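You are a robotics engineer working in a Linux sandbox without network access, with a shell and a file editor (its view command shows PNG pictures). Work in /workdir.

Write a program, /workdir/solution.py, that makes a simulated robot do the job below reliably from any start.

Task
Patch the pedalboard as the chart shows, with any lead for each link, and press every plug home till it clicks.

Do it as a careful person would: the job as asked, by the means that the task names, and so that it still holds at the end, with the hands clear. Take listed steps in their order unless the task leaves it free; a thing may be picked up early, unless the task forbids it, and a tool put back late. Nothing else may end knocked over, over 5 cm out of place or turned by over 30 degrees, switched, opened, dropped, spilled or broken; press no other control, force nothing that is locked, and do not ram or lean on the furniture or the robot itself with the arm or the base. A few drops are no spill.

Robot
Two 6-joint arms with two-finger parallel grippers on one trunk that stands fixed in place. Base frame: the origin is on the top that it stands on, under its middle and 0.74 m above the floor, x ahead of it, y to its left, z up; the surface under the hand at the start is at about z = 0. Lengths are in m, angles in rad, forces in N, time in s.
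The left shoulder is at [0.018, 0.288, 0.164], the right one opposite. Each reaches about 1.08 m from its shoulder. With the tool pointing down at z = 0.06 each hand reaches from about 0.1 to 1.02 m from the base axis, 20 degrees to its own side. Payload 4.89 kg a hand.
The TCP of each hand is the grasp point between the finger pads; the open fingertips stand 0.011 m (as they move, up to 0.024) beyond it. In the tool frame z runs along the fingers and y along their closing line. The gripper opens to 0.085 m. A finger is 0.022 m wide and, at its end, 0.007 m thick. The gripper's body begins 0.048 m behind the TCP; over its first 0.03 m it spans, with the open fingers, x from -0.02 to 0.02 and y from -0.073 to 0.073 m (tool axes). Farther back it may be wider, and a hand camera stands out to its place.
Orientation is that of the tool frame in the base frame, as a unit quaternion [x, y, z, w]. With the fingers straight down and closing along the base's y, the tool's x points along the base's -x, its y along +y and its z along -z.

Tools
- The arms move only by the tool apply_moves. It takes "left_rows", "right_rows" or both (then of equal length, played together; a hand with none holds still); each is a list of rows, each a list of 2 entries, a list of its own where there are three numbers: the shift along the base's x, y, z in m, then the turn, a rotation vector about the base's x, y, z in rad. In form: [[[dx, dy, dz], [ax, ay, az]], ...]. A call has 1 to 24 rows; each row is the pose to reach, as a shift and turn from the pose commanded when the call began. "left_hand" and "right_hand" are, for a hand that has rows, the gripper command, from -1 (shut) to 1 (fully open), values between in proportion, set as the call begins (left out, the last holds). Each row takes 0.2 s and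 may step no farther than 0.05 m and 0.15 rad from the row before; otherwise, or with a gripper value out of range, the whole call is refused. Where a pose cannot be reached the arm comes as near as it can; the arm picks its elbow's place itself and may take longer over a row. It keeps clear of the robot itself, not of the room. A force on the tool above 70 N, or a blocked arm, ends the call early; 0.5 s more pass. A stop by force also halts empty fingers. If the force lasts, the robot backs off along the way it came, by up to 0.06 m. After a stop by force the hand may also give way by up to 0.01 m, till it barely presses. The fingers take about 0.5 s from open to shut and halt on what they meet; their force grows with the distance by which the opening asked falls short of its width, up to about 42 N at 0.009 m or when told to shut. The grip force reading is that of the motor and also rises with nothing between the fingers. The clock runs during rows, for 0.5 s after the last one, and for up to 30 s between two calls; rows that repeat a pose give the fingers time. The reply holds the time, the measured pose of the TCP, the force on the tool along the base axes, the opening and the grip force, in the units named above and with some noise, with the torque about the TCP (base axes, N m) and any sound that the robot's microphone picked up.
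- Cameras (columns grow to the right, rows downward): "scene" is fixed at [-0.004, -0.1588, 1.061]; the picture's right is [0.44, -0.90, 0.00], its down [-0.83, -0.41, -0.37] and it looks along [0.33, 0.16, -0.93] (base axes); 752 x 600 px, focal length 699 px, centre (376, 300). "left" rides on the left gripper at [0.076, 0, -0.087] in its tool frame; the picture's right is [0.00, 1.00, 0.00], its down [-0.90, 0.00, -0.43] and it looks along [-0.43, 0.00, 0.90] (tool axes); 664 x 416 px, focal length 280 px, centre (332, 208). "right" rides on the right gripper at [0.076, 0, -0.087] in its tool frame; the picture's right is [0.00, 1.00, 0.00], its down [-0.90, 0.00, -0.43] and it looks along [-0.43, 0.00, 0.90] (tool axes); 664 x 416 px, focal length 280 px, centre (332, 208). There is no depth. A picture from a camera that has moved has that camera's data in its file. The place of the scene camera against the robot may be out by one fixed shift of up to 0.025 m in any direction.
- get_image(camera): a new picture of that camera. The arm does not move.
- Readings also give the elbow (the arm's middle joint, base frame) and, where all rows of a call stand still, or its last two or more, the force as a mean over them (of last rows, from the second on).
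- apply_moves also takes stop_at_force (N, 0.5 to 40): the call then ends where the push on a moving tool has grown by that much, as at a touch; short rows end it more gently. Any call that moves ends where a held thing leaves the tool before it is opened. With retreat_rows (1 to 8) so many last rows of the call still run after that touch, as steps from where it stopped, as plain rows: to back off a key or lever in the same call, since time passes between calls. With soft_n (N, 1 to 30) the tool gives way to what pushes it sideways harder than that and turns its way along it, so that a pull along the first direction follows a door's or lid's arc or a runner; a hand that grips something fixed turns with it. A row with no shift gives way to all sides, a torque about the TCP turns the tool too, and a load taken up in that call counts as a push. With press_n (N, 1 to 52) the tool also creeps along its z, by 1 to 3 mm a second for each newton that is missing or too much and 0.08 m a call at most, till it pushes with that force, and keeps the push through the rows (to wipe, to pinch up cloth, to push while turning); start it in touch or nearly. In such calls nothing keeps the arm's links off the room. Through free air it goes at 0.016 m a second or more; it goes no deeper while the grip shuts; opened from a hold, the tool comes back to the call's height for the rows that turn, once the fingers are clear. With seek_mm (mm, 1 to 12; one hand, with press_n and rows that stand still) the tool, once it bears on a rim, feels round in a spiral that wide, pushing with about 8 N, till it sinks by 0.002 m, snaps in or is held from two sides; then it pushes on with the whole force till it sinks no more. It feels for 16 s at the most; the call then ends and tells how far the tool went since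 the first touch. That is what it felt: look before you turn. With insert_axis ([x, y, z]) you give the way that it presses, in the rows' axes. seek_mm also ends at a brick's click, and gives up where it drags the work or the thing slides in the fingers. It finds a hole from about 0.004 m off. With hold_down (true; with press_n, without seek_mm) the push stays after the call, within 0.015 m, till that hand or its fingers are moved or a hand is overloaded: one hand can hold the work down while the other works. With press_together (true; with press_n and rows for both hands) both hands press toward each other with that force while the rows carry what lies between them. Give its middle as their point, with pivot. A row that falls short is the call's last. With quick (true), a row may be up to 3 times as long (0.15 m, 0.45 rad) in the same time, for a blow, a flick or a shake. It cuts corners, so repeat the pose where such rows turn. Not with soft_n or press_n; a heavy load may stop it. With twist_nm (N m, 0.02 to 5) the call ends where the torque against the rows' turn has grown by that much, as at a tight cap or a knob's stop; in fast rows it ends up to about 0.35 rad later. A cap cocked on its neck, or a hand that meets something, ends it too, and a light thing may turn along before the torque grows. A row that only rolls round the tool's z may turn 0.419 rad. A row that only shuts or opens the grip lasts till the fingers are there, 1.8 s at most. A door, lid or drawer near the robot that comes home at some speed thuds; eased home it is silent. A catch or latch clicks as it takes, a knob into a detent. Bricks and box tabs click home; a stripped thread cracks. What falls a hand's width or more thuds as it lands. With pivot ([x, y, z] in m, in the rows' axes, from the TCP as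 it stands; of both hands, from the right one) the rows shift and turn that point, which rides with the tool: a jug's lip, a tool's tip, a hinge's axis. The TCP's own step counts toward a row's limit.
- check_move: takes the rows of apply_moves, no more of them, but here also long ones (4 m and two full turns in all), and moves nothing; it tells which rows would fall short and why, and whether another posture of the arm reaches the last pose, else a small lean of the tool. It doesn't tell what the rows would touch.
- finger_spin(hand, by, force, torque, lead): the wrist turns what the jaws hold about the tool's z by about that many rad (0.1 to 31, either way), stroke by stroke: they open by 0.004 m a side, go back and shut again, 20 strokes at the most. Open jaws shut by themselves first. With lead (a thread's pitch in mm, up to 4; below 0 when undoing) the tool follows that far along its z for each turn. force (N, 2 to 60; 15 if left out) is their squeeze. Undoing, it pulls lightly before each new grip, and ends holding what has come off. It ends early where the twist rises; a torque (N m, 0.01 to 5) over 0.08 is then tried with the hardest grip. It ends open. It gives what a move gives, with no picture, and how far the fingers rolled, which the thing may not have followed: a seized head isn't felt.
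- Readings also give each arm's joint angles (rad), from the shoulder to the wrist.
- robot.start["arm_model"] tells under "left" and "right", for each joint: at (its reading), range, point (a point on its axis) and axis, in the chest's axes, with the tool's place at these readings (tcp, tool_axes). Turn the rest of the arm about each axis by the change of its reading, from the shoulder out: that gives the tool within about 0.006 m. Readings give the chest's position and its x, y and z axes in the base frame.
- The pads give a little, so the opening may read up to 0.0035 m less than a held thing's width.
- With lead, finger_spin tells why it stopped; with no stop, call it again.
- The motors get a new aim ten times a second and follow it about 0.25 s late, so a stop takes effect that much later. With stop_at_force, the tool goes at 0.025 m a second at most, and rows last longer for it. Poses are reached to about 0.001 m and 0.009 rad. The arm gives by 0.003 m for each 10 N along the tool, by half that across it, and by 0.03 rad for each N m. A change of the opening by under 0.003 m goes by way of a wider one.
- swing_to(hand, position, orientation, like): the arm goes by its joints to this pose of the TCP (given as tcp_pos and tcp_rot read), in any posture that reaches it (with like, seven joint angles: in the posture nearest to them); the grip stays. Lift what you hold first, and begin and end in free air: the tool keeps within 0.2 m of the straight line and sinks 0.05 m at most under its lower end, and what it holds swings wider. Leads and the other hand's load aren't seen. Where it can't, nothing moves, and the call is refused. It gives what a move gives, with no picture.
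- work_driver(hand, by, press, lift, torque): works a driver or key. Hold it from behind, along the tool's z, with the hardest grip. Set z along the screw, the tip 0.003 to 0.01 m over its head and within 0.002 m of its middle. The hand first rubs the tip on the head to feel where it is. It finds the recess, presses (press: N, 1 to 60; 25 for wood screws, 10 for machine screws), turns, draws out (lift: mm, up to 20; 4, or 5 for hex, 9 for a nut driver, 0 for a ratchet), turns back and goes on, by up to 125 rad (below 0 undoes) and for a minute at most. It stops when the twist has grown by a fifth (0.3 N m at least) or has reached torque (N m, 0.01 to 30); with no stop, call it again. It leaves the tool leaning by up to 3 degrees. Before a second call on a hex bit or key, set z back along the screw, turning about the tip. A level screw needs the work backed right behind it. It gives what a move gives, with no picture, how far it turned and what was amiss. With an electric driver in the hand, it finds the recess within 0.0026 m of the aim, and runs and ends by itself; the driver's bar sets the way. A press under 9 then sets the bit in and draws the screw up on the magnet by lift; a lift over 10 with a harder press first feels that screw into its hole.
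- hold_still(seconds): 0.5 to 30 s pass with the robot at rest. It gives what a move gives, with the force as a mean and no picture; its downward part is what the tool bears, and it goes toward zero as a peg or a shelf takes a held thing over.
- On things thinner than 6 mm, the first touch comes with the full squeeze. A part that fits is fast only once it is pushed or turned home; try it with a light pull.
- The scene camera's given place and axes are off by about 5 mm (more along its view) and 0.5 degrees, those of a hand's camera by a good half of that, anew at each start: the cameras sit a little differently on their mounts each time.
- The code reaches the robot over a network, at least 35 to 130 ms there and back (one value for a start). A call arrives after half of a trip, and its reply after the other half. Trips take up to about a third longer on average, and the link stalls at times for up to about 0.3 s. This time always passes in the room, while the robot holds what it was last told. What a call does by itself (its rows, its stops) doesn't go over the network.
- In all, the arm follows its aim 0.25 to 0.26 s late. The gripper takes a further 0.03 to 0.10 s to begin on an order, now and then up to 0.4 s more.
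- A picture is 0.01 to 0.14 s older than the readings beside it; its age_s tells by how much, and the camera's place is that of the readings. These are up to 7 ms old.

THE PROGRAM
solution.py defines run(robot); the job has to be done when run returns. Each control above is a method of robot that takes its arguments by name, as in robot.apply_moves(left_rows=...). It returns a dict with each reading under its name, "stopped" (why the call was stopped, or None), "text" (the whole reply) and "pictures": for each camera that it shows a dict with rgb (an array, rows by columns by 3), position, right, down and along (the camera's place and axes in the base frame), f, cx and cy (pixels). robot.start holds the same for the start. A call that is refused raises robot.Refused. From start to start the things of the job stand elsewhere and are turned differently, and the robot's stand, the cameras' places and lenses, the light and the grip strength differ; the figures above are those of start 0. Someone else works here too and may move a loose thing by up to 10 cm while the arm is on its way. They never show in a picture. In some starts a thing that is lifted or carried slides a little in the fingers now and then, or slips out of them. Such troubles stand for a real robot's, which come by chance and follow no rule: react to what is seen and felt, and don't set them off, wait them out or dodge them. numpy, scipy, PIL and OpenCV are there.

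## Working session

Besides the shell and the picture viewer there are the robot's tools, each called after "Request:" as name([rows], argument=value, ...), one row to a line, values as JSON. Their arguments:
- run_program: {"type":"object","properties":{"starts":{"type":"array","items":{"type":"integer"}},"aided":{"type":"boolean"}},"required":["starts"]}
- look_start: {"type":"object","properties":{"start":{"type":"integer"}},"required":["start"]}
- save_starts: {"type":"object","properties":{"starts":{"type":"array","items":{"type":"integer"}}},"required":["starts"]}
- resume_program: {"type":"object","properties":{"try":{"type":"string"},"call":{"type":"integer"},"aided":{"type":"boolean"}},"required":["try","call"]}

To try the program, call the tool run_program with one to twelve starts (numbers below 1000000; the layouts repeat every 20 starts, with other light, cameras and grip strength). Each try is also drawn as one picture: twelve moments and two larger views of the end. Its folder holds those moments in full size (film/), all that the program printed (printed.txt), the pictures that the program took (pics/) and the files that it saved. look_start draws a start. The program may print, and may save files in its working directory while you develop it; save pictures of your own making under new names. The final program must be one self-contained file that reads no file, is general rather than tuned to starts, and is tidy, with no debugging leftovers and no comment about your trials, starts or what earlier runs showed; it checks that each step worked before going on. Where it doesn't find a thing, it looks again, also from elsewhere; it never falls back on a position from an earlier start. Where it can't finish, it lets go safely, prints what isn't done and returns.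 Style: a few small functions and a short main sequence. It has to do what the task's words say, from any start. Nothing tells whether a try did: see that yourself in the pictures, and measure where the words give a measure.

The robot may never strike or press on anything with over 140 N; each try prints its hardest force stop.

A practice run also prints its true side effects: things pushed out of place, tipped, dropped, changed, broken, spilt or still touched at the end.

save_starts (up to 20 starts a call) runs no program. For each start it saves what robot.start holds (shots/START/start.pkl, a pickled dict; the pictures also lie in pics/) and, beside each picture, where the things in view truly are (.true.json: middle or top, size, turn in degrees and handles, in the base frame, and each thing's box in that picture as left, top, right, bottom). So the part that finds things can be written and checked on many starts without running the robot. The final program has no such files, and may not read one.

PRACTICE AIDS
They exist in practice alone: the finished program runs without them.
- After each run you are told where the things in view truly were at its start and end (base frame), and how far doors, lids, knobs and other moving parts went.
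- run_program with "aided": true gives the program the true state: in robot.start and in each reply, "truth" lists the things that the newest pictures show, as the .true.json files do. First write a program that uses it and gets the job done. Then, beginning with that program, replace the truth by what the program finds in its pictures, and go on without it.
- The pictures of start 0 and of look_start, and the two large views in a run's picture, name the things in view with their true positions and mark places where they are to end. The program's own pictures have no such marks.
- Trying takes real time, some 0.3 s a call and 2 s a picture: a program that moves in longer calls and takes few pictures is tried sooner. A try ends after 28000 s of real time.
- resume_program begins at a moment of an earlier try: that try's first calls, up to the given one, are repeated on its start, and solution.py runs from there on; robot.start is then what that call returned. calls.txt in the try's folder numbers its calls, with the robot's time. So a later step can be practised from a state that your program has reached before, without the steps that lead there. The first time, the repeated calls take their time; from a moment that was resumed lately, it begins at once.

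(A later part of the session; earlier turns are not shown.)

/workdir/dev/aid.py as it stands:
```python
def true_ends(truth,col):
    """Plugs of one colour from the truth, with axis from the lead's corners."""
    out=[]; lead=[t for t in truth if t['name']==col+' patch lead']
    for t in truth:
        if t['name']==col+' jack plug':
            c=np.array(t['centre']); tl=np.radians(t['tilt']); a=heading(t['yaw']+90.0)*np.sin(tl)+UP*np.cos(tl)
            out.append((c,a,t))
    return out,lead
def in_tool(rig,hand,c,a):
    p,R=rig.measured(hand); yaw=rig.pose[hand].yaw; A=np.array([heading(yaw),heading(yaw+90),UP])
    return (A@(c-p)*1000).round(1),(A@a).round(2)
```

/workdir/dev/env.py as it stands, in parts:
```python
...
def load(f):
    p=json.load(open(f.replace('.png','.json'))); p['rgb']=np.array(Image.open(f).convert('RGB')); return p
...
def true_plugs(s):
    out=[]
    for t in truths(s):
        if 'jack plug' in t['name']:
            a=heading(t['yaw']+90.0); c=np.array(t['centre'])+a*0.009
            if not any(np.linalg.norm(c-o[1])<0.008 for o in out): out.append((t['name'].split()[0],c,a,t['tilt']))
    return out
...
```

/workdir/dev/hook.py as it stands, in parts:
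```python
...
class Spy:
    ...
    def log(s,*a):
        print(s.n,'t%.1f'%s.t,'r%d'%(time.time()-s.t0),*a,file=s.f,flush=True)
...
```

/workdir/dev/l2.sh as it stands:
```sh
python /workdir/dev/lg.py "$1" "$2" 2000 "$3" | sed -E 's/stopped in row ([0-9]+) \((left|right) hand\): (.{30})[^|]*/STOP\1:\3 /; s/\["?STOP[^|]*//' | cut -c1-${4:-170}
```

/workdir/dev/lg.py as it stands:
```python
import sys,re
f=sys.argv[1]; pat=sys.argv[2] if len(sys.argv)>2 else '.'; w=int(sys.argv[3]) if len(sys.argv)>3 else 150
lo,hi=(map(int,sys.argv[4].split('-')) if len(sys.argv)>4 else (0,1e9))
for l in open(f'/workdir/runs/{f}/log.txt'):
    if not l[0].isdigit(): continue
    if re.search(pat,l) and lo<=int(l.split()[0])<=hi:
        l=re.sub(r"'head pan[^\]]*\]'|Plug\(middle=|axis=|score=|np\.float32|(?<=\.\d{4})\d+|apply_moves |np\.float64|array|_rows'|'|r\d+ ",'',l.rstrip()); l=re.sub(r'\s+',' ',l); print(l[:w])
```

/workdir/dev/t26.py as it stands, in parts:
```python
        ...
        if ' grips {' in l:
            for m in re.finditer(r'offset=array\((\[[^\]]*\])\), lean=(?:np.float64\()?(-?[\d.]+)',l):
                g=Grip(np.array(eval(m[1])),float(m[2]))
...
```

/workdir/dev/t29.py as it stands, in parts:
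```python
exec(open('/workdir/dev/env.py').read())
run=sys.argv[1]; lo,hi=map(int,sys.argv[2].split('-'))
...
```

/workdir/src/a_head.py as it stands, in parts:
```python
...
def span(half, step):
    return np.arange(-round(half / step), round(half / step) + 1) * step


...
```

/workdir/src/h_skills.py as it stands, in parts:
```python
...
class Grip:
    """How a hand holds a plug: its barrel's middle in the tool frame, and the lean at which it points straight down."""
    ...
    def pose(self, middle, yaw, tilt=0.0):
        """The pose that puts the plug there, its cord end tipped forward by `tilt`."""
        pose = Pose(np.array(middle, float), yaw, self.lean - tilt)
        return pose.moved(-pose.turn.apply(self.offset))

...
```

View /workdir/dev/a.png

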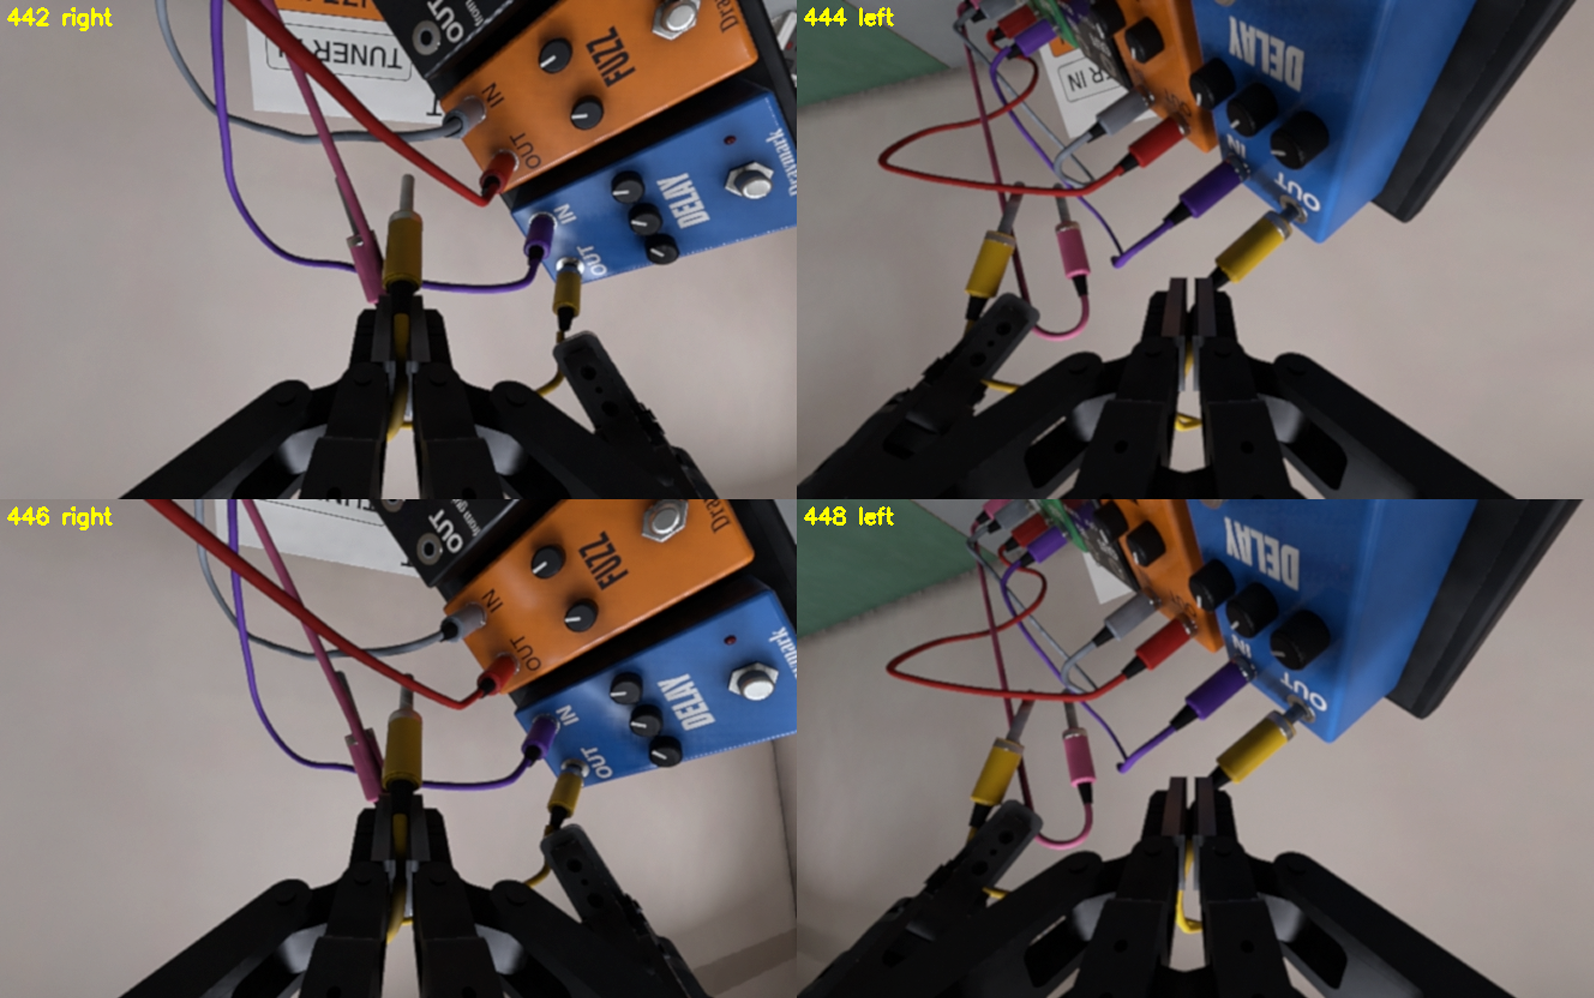

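View /workdir/runs/027_start113/film/08_418s.png

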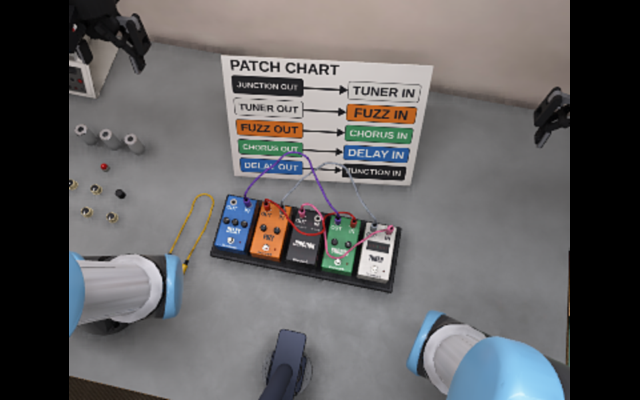

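```bash
cd /workdir && export OMP_NUM_THREADS=1 OPENBLAS_NUM_THREADS=1 && sh dev/l2.sh 027_start111 . 262-276 210; sh dev/l2.sh 027_start114 'grips' 480-515 250;  sh dev/l2.sh 027_start114 'enter|press|depth' 545-600 200 | head -14; grep -c plugging_yaws runs/027_start114/log.txt; awk '$1>=500 && $1<=525' runs/027_start114/log.txt | grep -c plugging_yaws;  awk '$1>=545' runs/027_start114/log.txt | grep -c plugging_yaws; python - <<'E'
import itertools,numpy as np
pairs = [pair for pair in itertools.product(range(-60, 76, 15), repeat=2) if 0 <= sum(pair) <= 60]
print(list(enumerate(sorted(pairs, key=lambda pair: np.linalg.norm(np.array(pair) - 16) + 0.3 * abs(sum(pair) - 32)),1)))
E
```

```text
262 t343.8 hold_level {left: 6, right: 6} | l [0.244 0.0882 0.46 ] F[0.4, -0.5, -0.1] g0.0138 | r [ 0.24 -0.0959 0.459 ] F[0.1, -1.7, -0.2] g0.0140
263 t346.1 measure_grips {left: 8, right: 8} | l [0.3824 0.018 0.5005] F[0.4, 1.1, -1.3] g0.0138 | r [ 0.3546 -0.0811 0.4781] F[0.3, -0.2, 0.1] g0.0140
264 t346.1 pic right measure_grips
265 t348.0 measure_grips {right: 6, left: 6} | l [0.3536 0.0815 0.4795] F[0.0, 0.8, 1.2] g0.0138 | r [ 0.3761 -0.0232 0.4984] F[-0.2, -0.5, 0.5] g0.0140
266 t348.0 pic left measure_grips
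266 t348.0 edges [0.8238 0.7655]
266 t348.0 edges [0.8114 0.8237]
266 t348.0 grips {left: Grip(offset=([ 0.0133, -0.0001, 0.0157]), lean=(30.9000), trusted=True), right: Grip(offset=([ 0.0063, -0.0004, 0.0212]), lean=(34.95), trusted=True)}
267 t348.0 plugging_yaws check_move {left: 5, right: 5} [every row is in reach]
268 t350.8 plug_in {left: 8, right: 8} | l [0.2385 0.0911 0.2995] F[-0.5, 0.4, 0.3] g0.0138 | r [ 0.273 -0.0955 0.2997] F[0.0, -0.9, -0.6] g0.0140
269 t352.4 plug_in {left: 5, right: 5} | l [0.2388 0.0922 0.1604] F[0.5, 0.3, 0.4] g0.0138 | r [ 0.2737 -0.0963 0.1608] F[-0.4, 0.8, -0.1] g0.0140
270 t353.7 enter {left: 3} | l [0.2391 0.0922 0.1352] F[-0.3, -1.0, 0.0] g0.0138
271 t354.5 enter {left: 1} | l [0.2396 0.0929 0.1326] F[0.6, -0.3, -0.7] g0.0138
272 t356.0 enter {left: 6, stop_at_force: 8} STOP4:the force on the tool changed  | l [0.239 0.0929 0.1293] F[0.2, -0.1, 1.1] g0.0138
272 t356.0 depth 0.0005
273 t373.0 enter {left: 3, press_n: 10, seek_mm: 5, insert_axis: [0, 0, -1]} [the left tool went since the first touch: [-0.0032, 0.0042, -0.0014]] | l [0.2357 0.0971 0.1278] F[-3.2, -1.8, 7.7] g0.0138
273 t373.0 sought depth 0.0020
273 t373.0 TROUBLE the plug did not enter its socket
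274 t374.6 recover hold_still {seconds: 1.0}
275 t376.3 rise {left: 5, right: 5} | l [0.2363 0.0986 0.347 ] F[0.2, -0.8, 0.4] g0.0138 | r [ 0.2738 -0.0958 0.3501] F[0.3, -0.2, -1.2] g0.0140
276 t378.7 hold_level {left: 9, right: 9} | l [0.2435 0.0875 0.4597] F[0.2, 0.1, 0.6] g0.0138 | r [ 0.2398 -0.0965 0.4622] F[0.1, -0.3, 0.5] g0.0140
491 t572.2 measure_grips {left: 8, right: 8} | l [0.38 0.0205 0.4971] F[0.0, -0.2, -0.3] g0.0136 | r [ 0.3537 -0.0808 0.4764] F[0.6, -0.3, -0.5] g0.0137
492 t572.2 pic right measure_grips
493 t574.2 measure_grips {right: 6, left: 6} | l [0.3534 0.0829 0.4801] F[0.2, -0.6, -0.4] g0.0136 | r [ 0.375 -0.0226 0.4973] F[-0.1, 0.2, -0.4] g0.0137
494 t574.2 pic left measure_grips
494 t574.2 grips {left: Grip(offset=([ 0.0133, -0.0006, 0.0136]), lean=(31.85), trusted=True), right: Grip(offset=([0.0068, 0. , 0.0155]), lean=(35.15), trusted=True)}
578 t620.5 enter {left: 3} | l [0.3177 0.2726 0.1338] F[-0.7, -0.3, -0.5] g0.0135
579 t621.3 enter {left: 1} | l [0.3177 0.2727 0.1326] F[1.0, 0.5, -0.4] g0.0135
580 t622.9 enter {left: 5, stop_at_force: 8} STOP5:the force on the tool changed  | l [0.3178 0.2735 0.1269] F[0.4, -0.1, -0.2] g0.0132
580 t622.9 depth 0.0024
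581 t627.9 enter {left: 3, press_n: 10, seek_mm: 5, insert_axis: [0, 0, -1]} STOP3:it sank and bears again, or is | l [0.3181 0.272 0.1094] F[0.3, -0.4, 0.1] g0.0132
581 t627.9 sought depth 0.0198
582 t629.3 press {left: 5, stop_at_force: 28} STOP4:the force on the tool changed  | l [0.3177 0.2722 0.1061] F[0.2, 1.6, -9.1] g0.0132
582 t629.3 home depth 0.0231 8
583 t630.1 press {left: 1} | l [0.3176 0.272 0.1064] F[-1.9, 0.7, -10.3] g0.0132
584 t631.8 press {left: 5, stop_at_force: 36} [heard: snap] | l [0.3185 0.272 0.0983] F[-10.5, -4.8, 23.2] g0.0136
584 t631.8 home depth 0.0309 9
585 t632.6 press {left: 1} | l [0.3183 0.2717 0.0983] F[-2.7, 2.7, -0.1] g0.0136
586 t633.9 press {left: 2, stop_at_force: 22} STOP2:the force on the tool changed  | l [0.3183 0.2718 0.0983] F[-3.5, 0.2, -0.8] g0.0136
586 t633.9 home depth 0.0309 9
90
26
31
[(1, (15, 15)), (2, (15, 30)), (3, (30, 15)), (4, (0, 15)), (5, (15, 0)), (6, (0, 30)), (7, (30, 0)), (8, (30, 30)), (9, (0, 0)), (10, (0, 45)), (11, (45, 0)), (12, (15, 45)), (13, (45, 15)), (14, (-15, 30)), (15, (30, -15)), (16, (-15, 15)), (17, (15, -15)), (18, (-15, 45)), (19, (45, -15)), (20, (0, 60)), (21, (60, 0)), (22, (-30, 30)), (23, (30, -30)), (24, (-15, 60)), (25, (60, -15)), (26, (-30, 45)), (27, (45, -30)), (28, (-30, 60)), (29, (60, -30)), (30, (-15, 75)), (31, (75, -15)), (32, (-45, 45)), (33, (45, -45)), (34, (-30, 75)), (35, (75, -30)), (36, (-45, 60)), (37, (60, -45)), (38, (-45, 75)), (39, (75, -45)), (40, (-60, 60)), (41, (60, -60)), (42, (-60, 75)), (43, (75, -60))]
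```

```bash
cd /workdir && export OMP_NUM_THREADS=1 OPENBLAS_NUM_THREADS=1 && sh dev/l2.sh 027_start111 'grips \{' 276-290 250; for s in 109 118 115; do echo $s; sh dev/l2.sh 027_start$s ' loose | hover |TROUBLE' 0-700 230 | grep -v 'pic ' | grep -B2 -A2 TROUBLE; done; sh dev/l2.sh 027_start115 'take_plug' 40-51 200
```

```text
280 t383.0 grips {left: Grip(offset=([0.0135, 0.0001, 0.0183]), lean=(17.5), trusted=True), right: Grip(offset=([0.0066, 0.0003, 0.0213]), lean=(35.25), trusted=True)}
109
372 t441.1 loose [ 0.117 -0.298] -2 0.51 [ 0.121 -0.255] -3 0.50
407 t461.1 hover ([ 0.1173, -0.2979, 0.007 ]), ([ 0.9992, -0.0393, 0. ]), (0.5114)) [([ 0.1186, -0.3016, 0.007 ]), ([ 0.9997, -0.0262, 0. ]), (0.5565))]
431 t461.1 TROUBLE the plug is not where it was seen, or not in reach
448 t486.3 loose [ 0.12 -0.255] -3 0.54 [ 0.116 -0.299] 0 0.51
484 t511.2 hover ([ 0.1164, -0.2986, 0.007 ]), ([1., 0., 0.]), (0.5142)) [([ 0.1167, -0.3016, 0.007 ]), ([ 0.9997, -0.0262, 0. ]), (0.5221))]
508 t511.2 TROUBLE the plug is not where it was seen, or not in reach
525 t536.9 loose [ 0.121 -0.255] -3 0.52 [ 0.117 -0.297] -2 0.52
560 t562.7 hover ([ 0.1168, -0.2972, 0.007 ]), ([ 0.9992, -0.0393, 0. ]), (0.5178)) [([ 0.1198, -0.3012, 0.007 ]), ([ 0.9999, -0.0131, 0. ]), (0.5475))]
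118
108 t135.7 loose [0.207 0.374] 4 0.69 [ 0.322 -0.396] 0 0.77 [0.205 0.414] 6 0.71 [ 0.316 -0.257] -2 0.75 [ 0.32 -0.438] -2 0.81 [ 0.318 -0.213] -3 0.76 [ 0.165 -0.259] -12 0.58 [ 0.156 -0.302] -12 0.56
115 t145.1 hover ([0.2068, 0.3743, 0.007 ]), ([0.9969, 0.0785, 0. ]), (0.6880)) []
115 t145.1 TROUBLE the plug is not where it was seen, or not in reach
128 t157.1 loose [ 0.323 -0.395] -3 0.77 [0.203 0.418] 6 0.65 [ 0.315 -0.257] -3 0.75 [ 0.32 -0.44] 0 0.73 [ 0.319 -0.212] -3 0.72 [0.207 0.374] 5 0.68 [ 0.164 -0.259] -13 0.57 [ 0.157 -0.302] -12 0.57
134 t166.6 hover ([ 0.3229, -0.3946, 0.007 ]), ([ 0.9979, -0.0654, 0. ]), (0.7716)) [([ 0.3171, -0.2568, 0.007 ]), ([ 0.9999, -0.0131, 0. ]), (0.5926)), ([ 0.3226, -0.3976, 0.007 ]), ([ 0.9979, -0.0654, 0. ]), (0.5549)), ([ 0.3188
115
35 t31.5 loose [ 0.302 -0.213] -3 0.76 [ 0.298 -0.243] 0 0.75 [ 0.297 -0.287] 0 0.76 [0.399 0.383] -6 0.66 [0.211 0.411] 20 0.71 [0.195 0.452] 21 0.68 [ 0.306 -0.169] -3 0.72 [0.394 0.342] -4 0.68 [ 0.179 -0.325] 14 0.79 [ 0.189 -
41 t41.3 hover ([ 0.3023, -0.2131, 0.007 ]), ([ 0.9986, -0.0523, 0. ]), (0.7590)) [([ 0.1887, -0.3636, 0.007 ]), ([0.9659, 0.2588, 0. ]), (0.6026)), ([ 0.3043, -0.1691, 0.007 ]), ([ 0.9979, -0.0654, 0. ]), (0.5540)), ([ 0.1758, -0
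50 t49.8 TROUBLE the fingers missed the plug
63 t60.9 loose [ 0.298 -0.244] 0 0.75 [ 0.298 -0.287] 0 0.74 [0.399 0.385] -5 0.66 [0.211 0.411] 20 0.69 [0.195 0.452] 21 0.72 [ 0.306 -0.169] -3 0.73 [0.395 0.341] -6 0.69 [ 0.304 -0.209] -3 0.71 [ 0.178 -0.326] 14 0.78 [ 0.189 -
69 t70.2 hover ([ 0.2977, -0.2438, 0.007 ]), ([1., 0., 0.]), (0.7472)) [([ 0.189 , -0.3636, 0.007 ]), ([0.9659, 0.2588, 0. ]), (0.6179)), ([ 0.1771, -0.3217, 0.007 ]), ([0.9659, 0.2588, 0. ]), (0.5896)), ([ 0.3063, -0.169 , 0.007 
44 t43.1 take_plug {right: 2} | r [ 0.3108 -0.2101 0.0711] F[0.1, -0.5, -0.2] g0.0350
45 t43.9 take_plug {right: 1} | r [ 0.3098 -0.2118 0.0516] F[-0.5, 0.6, 0.4] g0.0350
46 t45.9 take_plug {right: 5, stop_at_force: 10} STOP5:the force on the tool changed  | r [ 0.3102 -0.2142 0.0314] F[1.0, 2.3, 3.6] g0.0350
47 t47.0 take_plug {right_hand: -0.1764, right: 3} | r [ 0.3099 -0.2145 0.0314] F[0.8, 1.1, 4.2] g0.0350
48 t47.8 take_plug {right: 1} | r [ 0.3068 -0.2144 0.0517] F[0.7, 0.3, -0.2] g0.0350
49 t48.8 take_plug {right: 1} | r [ 0.3114 -0.2133 0.0739] F[0.2, 0.8, 0.9] g0.0350
50 t49.8 take_plug {right: 2} | r [ 0.312 -0.2128 0.1481] F[-1.0, -0.9, -0.2] g0.0350
```

```bash
cd /workdir && cat > dev/t30.py <<'E'
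import itertools,numpy as np,glob,re,sys
pairs = [pair for pair in itertools.product(range(-60, 76, 15), repeat=2) if 0 <= sum(pair) <= 60]
pairs=sorted(pairs, key=lambda pair: np.linalg.norm(np.array(pair) - 16) + 0.3 * abs(sum(pair) - 32))
for d in sorted(glob.glob('/workdir/runs/'+sys.argv[1]),key=lambda d:int(d.split('start')[1])%20):
    out=[];n=0
    for l in open(d+'/log.txt'):
        if 'plugging_yaws' in l: n+=1
        elif n and 'plug_in' in l:
            p=[np.array(m.split(),float) for m in re.findall(r'\| [lr] \[([^\]]*)\]',l)]
            out.append('%s%.2f'%(pairs[n-1],min(np.hypot(q[0]-0.06,abs(q[1])-0.42) for q in p)) if n>1 else '.'); n=0
    print(d.split('/')[-1],int(d.split('start')[1])%20,*out)
E
python dev/t30.py '02[67]_*'; python dev/st.py '026_*' | grep -o 'holes.*'
```

```text
026_start80 0 . . . (-15, 30)0.31 (-30, 30)0.29
026_start81 1 . (0, 15)0.38 (0, 15)0.36 (-15, 30)0.33 (45, -30)0.31
026_start82 2 . . . . .
026_start83 3 . . . (0, 15)0.37 (0, 15)0.37
026_start84 4 . . . . .
026_start85 5 . . . . (-15, 30)0.36
026_start86 6 . . . . .
026_start87 7 . . . . (0, 15)0.35
026_start88 8 . . . . .
027_start109 9 (15, 0)0.29 (15, 0)0.32 . . (0, 15)0.34
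027_start110 10 . . . . (-15, 30)0.34
027_start111 11 (30, -15)0.34 (15, 0)0.36 . . . .
026_start92 12 . . (0, 15)0.38 (0, 15)0.34 (-15, 30)0.32
027_start112 12 . . . (0, 15)0.35 (-15, 30)0.32
027_start113 13 (15, 0)0.37 . . . (0, 15)0.34
027_start114 14 . . (0, 15)0.33 (-30, 30)0.31 (75, -15)0.30 (75, -15)0.30
026_start94 14 . (0, 15)0.36 (0, 15)0.33 (-30, 30)0.31 (-30, 30)0.30
027_start115 15 . . . . .
027_start116 16 . . . . .
027_start117 17 . . . (0, 15)0.39 (45, 0)0.37
027_start118 18 . . . (0, 15)0.38 (0, 15)0.35
026_start99 19 . . . (0, 15)0.33 (-15, 30)0.30
holes 0.1 0.4 0.2 0.5 0.1 0.4 0.2 0.4 0.3 0.5
holes 0.8 0.2 0.4 0.1 0.3 0.3 0.4 0.4 0.2 0.7
holes 0.3 0.8 0.2 0.8 0.2 0.7 0.2 0.4 0.2 0.7
holes 0.1 0.2 0.4 0.2 0.3 0.5 0.3 0.4 0.2 0.9
holes 0.0 0.3 0.3 0.1 0.2 0.5 0.6 0.2 0.2 0.2
holes 0.1 0.4 0.3 0.5 0.1 0.3 0.8 0.2 1.1 1.6
holes 0.3 0.3 0.5 0.2 0.4 0.3 0.6 0.2 0.8 0.4
holes 0.6 0.8 0.4 0.7 0.3 0.3 0.3 0.3 0.2 0.6
holes 0.5 0.2 0.4 0.5 0.3 0.2 0.2 0.3 0.4 0.0
holes 0.2 0.5 0.2 0.3 0.0 0.3 0.5 0.2 0.7 0.5
holes 0.2 0.2 0.1 0.2 0.5 0.4 0.5 0.2 0.5 1.1
holes 0.2 0.3 0.4 0.2 0.4 0.3 0.5 0.4 0.7 0.9
```

```bash
cd /workdir && export OMP_NUM_THREADS=1 OPENBLAS_NUM_THREADS=1 && cat > dev/t31.py <<'E'
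exec(open('/workdir/dev/env.py').read())
import re,collections
B=collections.defaultdict(list)
for d in sorted(glob.glob('/workdir/runs/'+sys.argv[1]),key=lambda d:int(d.split('start')[1])%20):
    s=int(d.split('start')[1]); T=np.array([c[:2] for n,c,a,t in true_plugs(s%20)])
    if not os.path.exists(d+'/calib.pkl'): continue
    c=pickle.load(open(d+'/calib.pkl','rb'))
    if c is None: continue
    B[s%20].append(np.r_[c[0][:2]*1e3,c[1]])
    odd=[]
    for k,l in enumerate([l for l in open(d+'/log.txt') if ' loose ' in l and 'TROUBLE' not in l]):
        for m in re.finditer(r'\[([^\]]*)\] (-?\d+) ([\d.]+)',l):
            p=np.array(m[1].split(),float); e=np.linalg.norm(T-p,axis=1).min()
            if e>0.02: odd.append('%d:%s/%s/%.0f'%(k,p.round(2),m[3],e*1e3))
    if odd: print(d.split('/')[-1],*odd[:6])
print({k:np.ptp(v,axis=0).round(0).tolist() for k,v in B.items() if len(v)>1})
E
python dev/t31.py '02[0567]_*' | cut -c1-260
cat > dev/t32.py <<'E'
exec(open('/workdir/dev/env.py').read())
import re
def bite(g):
    a=np.radians(g.lean); p=g.offset+np.multiply.outer(span(0.016,0.001),[-np.sin(a),0,-np.cos(a)])
    return ((abs(p[:,0])<0.011)&(p[:,2]<0.024)).sum()
R=[]
for d in sorted(glob.glob('/workdir/runs/'+sys.argv[1])):
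    G=[]
    for l in open(d+'/log.txt'):
        if ' grips {' in l:
            G=[Grip(np.array(eval(m[1])),float(m[2])) for m in re.finditer(r'offset=array\((\[[^\]]*\])\), lean=(?:np.float64\()?(-?[\d.]+)',l)]
        w=l.split()
        if len(w)>3 and w[3]=='depth' and G:
            g=G.pop(0); R.append((bite(g),-g.pose(np.zeros(3),0).place[0]*1e3,float(w[4])<0.006))
R=np.array(R)
for lo,hi in ((0,10),(10,13),(13,16),(16,19),(19,22),(22,40)):
    m=(R[:,0]>=lo)&(R[:,0]<hi); print('bite',lo,hi,m.sum(),R[m,2].sum())
for lo,hi in ((-20,-3),(-3,0),(0,3),(3,6),(6,9),(9,13),(13,30)):
    m=(R[:,1]>=lo)&(R[:,1]<hi); print('h',lo,hi,m.sum(),R[m,2].sum(),R[m,0].mean().round())
E
python dev/t32.py '02[567]_*'; awk '$1>=408 && $1<=431' runs/027_start109/log.txt | cut -d' ' -f1,6- | cut -c1-150 | head -24
```

```text
020_start20 0:[0.47 0.73]/0.44/459 0:[0.45 0.73]/0.40/448
020_start22 2:[0.5  0.11]/0.47/281 2:[0.5  0.09]/0.44/256 3:[0.51 0.07]/0.42/243 3:[0.5  0.11]/0.42/278 3:[ 0.51 -0.01]/0.40/174 4:[0.52 0.09]/0.51/267
026_start87 2:[0.19 0.37]/0.74/30
020_start28 2:[0.51 0.04]/0.42/328 3:[0.53 0.18]/0.60/263 4:[0.53 0.18]/0.53/264 4:[ 0.5  -0.05]/0.41/262
025_start69 1:[0.26 0.32]/0.83/73 1:[0.3  0.37]/0.78/35 2:[0.25 0.32]/0.83/75
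026_start92 2:[0.36 0.34]/0.71/27 2:[0.32 0.35]/0.75/57
{0: [0.0, 1.0, 0.0], 1: [1.0, 1.0, 0.0], 2: [0.0, 0.0, 0.0], 8: [0.0, 1.0, 0.0], 9: [0.0, 1.0, 0.0], 11: [0.0, 0.0, 0.0], 12: [0.0, 0.0, 0.0], 14: [1.0, 0.0, 0.0], 19: [0.0, 0.0, 0.0]}
bite 0 10 6 1.0
bite 10 13 18 3.0
bite 13 16 23 1.0
bite 16 19 54 3.0
bite 19 22 85 11.0
bite 22 40 96 15.0
h -20 -3 17 4.0 11.0
h -3 0 27 2.0 16.0
h 0 3 70 4.0 20.0
h 3 6 79 11.0 22.0
h 6 9 39 7.0 21.0
h 9 13 34 4.0 19.0
h 13 30 16 2.0 13.0
408 {'left_rows': 6}  ["left hand would fall short: row 3, 4, 5, 6 (row 3: the arm would meet the robot's body; short by 0.019 m and 0.0 rad; no clear
409 {'left_rows': 6}  ["left hand would fall short: row 3, 4, 5, 6 (row 3: the arm would meet the robot's body; short by 0.009 m and 0.0 rad; no clear
410 {'left_rows': 6}  ['left hand would fall short: row 3, 4, 5, 6 (row 3: the arm would meet the other arm; short by 0.069 m and 0.0 rad; no clear po
411 {'left_rows': 6}  ["left hand would fall short: row 3, 4, 5, 6 (row 3: the arm would meet the robot's body; short by 0.011 m and 0.0 rad; no clear
412 {'left_rows': 6}  ["left hand would fall short: row 3, 4, 5, 6 (row 3: the arm would meet the robot's body; short by 0.02 m and 0.0 rad; no clear 
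413 {'left_rows': 6}  ["left hand would fall short: row 3, 4, 5, 6 (row 3: the arm would meet the robot's body; short by 0.025 m and 0.0 rad; no clear
414 {'left_rows': 6}  ['left hand would fall short: row 3, 4, 5, 6 (row 3: the arm would meet the other arm; short by 0.058 m and 0.0 rad; no clear po
415 {'left_rows': 6}  ["left hand would fall short: row 3, 4, 5, 6 (row 3: the arm would meet the robot's body; short by 0.021 m and 0.0 rad; no clear
416 {'left_rows': 6}  ['left hand would fall short: row 3, 4, 5, 6 (row 3: the arm would meet the other arm; short by 0.07 m and 0.0 rad; no clear pos
417 {'left_rows': 6}  ["left hand would fall short: row 3, 4, 5, 6 (row 3: the arm would meet the robot's body; short by 0.02 m and 0.0 rad; no clear 
418 {'left_rows': 6}  ["left hand would fall short: row 3, 4, 5, 6 (row 3: the arm would meet the robot's body; short by 0.013 m and 0.0 rad; no clear
419 {'left_rows': 6}  ["left hand would fall short: row 6 (row 6: the arm would meet the robot's body; short by 0.004 m and 0.0 rad; no clear posture 
420 {'left_rows': 6}  ['left hand would fall short: row 3, 4, 5, 6 (row 3: the arm would meet the other arm; short by 0.052 m and 0.0 rad; no clear po
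421 {'left_rows': 6}  ['every row is in reach']
422 {'left_rows': 11}  ['left hand would fall short: row 11 (row 11: joint 3 at its end (1 is at the shoulder); short by 0.163 m and 0.0 rad; no clear
423 {'left_rows': 11}  ['left hand would fall short: row 11 (row 11: joint 3 at its end (1 is at the shoulder); short by 0.144 m and 0.087 rad; no cle
424 {'left_rows': 11}  ['left hand would fall short: row 11 (row 11: joint 3 at its end (1 is at the shoulder); short by 0.11 m and 0.122 rad; no clea
425 {'left_rows': 11}  ['left hand would fall short: row 11 (row 11: joint 3 at its end (1 is at the shoulder); short by 0.036 m and 0.052 rad; no cle
426 {'left_rows': 6}  ["left hand would fall short: row 6 (row 6: the arm would meet the robot's body; short by 0.003 m and 0.0 rad; no clear posture 
427 {'left_rows': 6}  ["left hand would fall short: row 4, 5, 6 (row 4: the arm would meet the robot's body; short by 0.004 m and 0.0 rad; no clear po
428 {'left_rows': 6}  ['left hand would fall short: row 3, 4, 5, 6 (row 3: the arm would meet the other arm; short by 0.037 m and 0.0 rad; no clear po
429 {'left_rows': 6}  ["left hand would fall short: row 3, 4, 5, 6 (row 3: the arm would meet the robot's body; short by 0.012 m and 0.0 rad; no clear
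430 {'left_rows': 6}  ['left hand would fall short: row 3, 4, 5, 6 (row 3: the arm would meet the other arm; short by 0.062 m and 0.0 rad; no clear po
431 {'left_rows': 6}  ["left hand would fall short: row 3, 4, 5, 6 (row 3: the arm would meet the robot's body; short by 0.008 m and 0.0 rad; no clear
```

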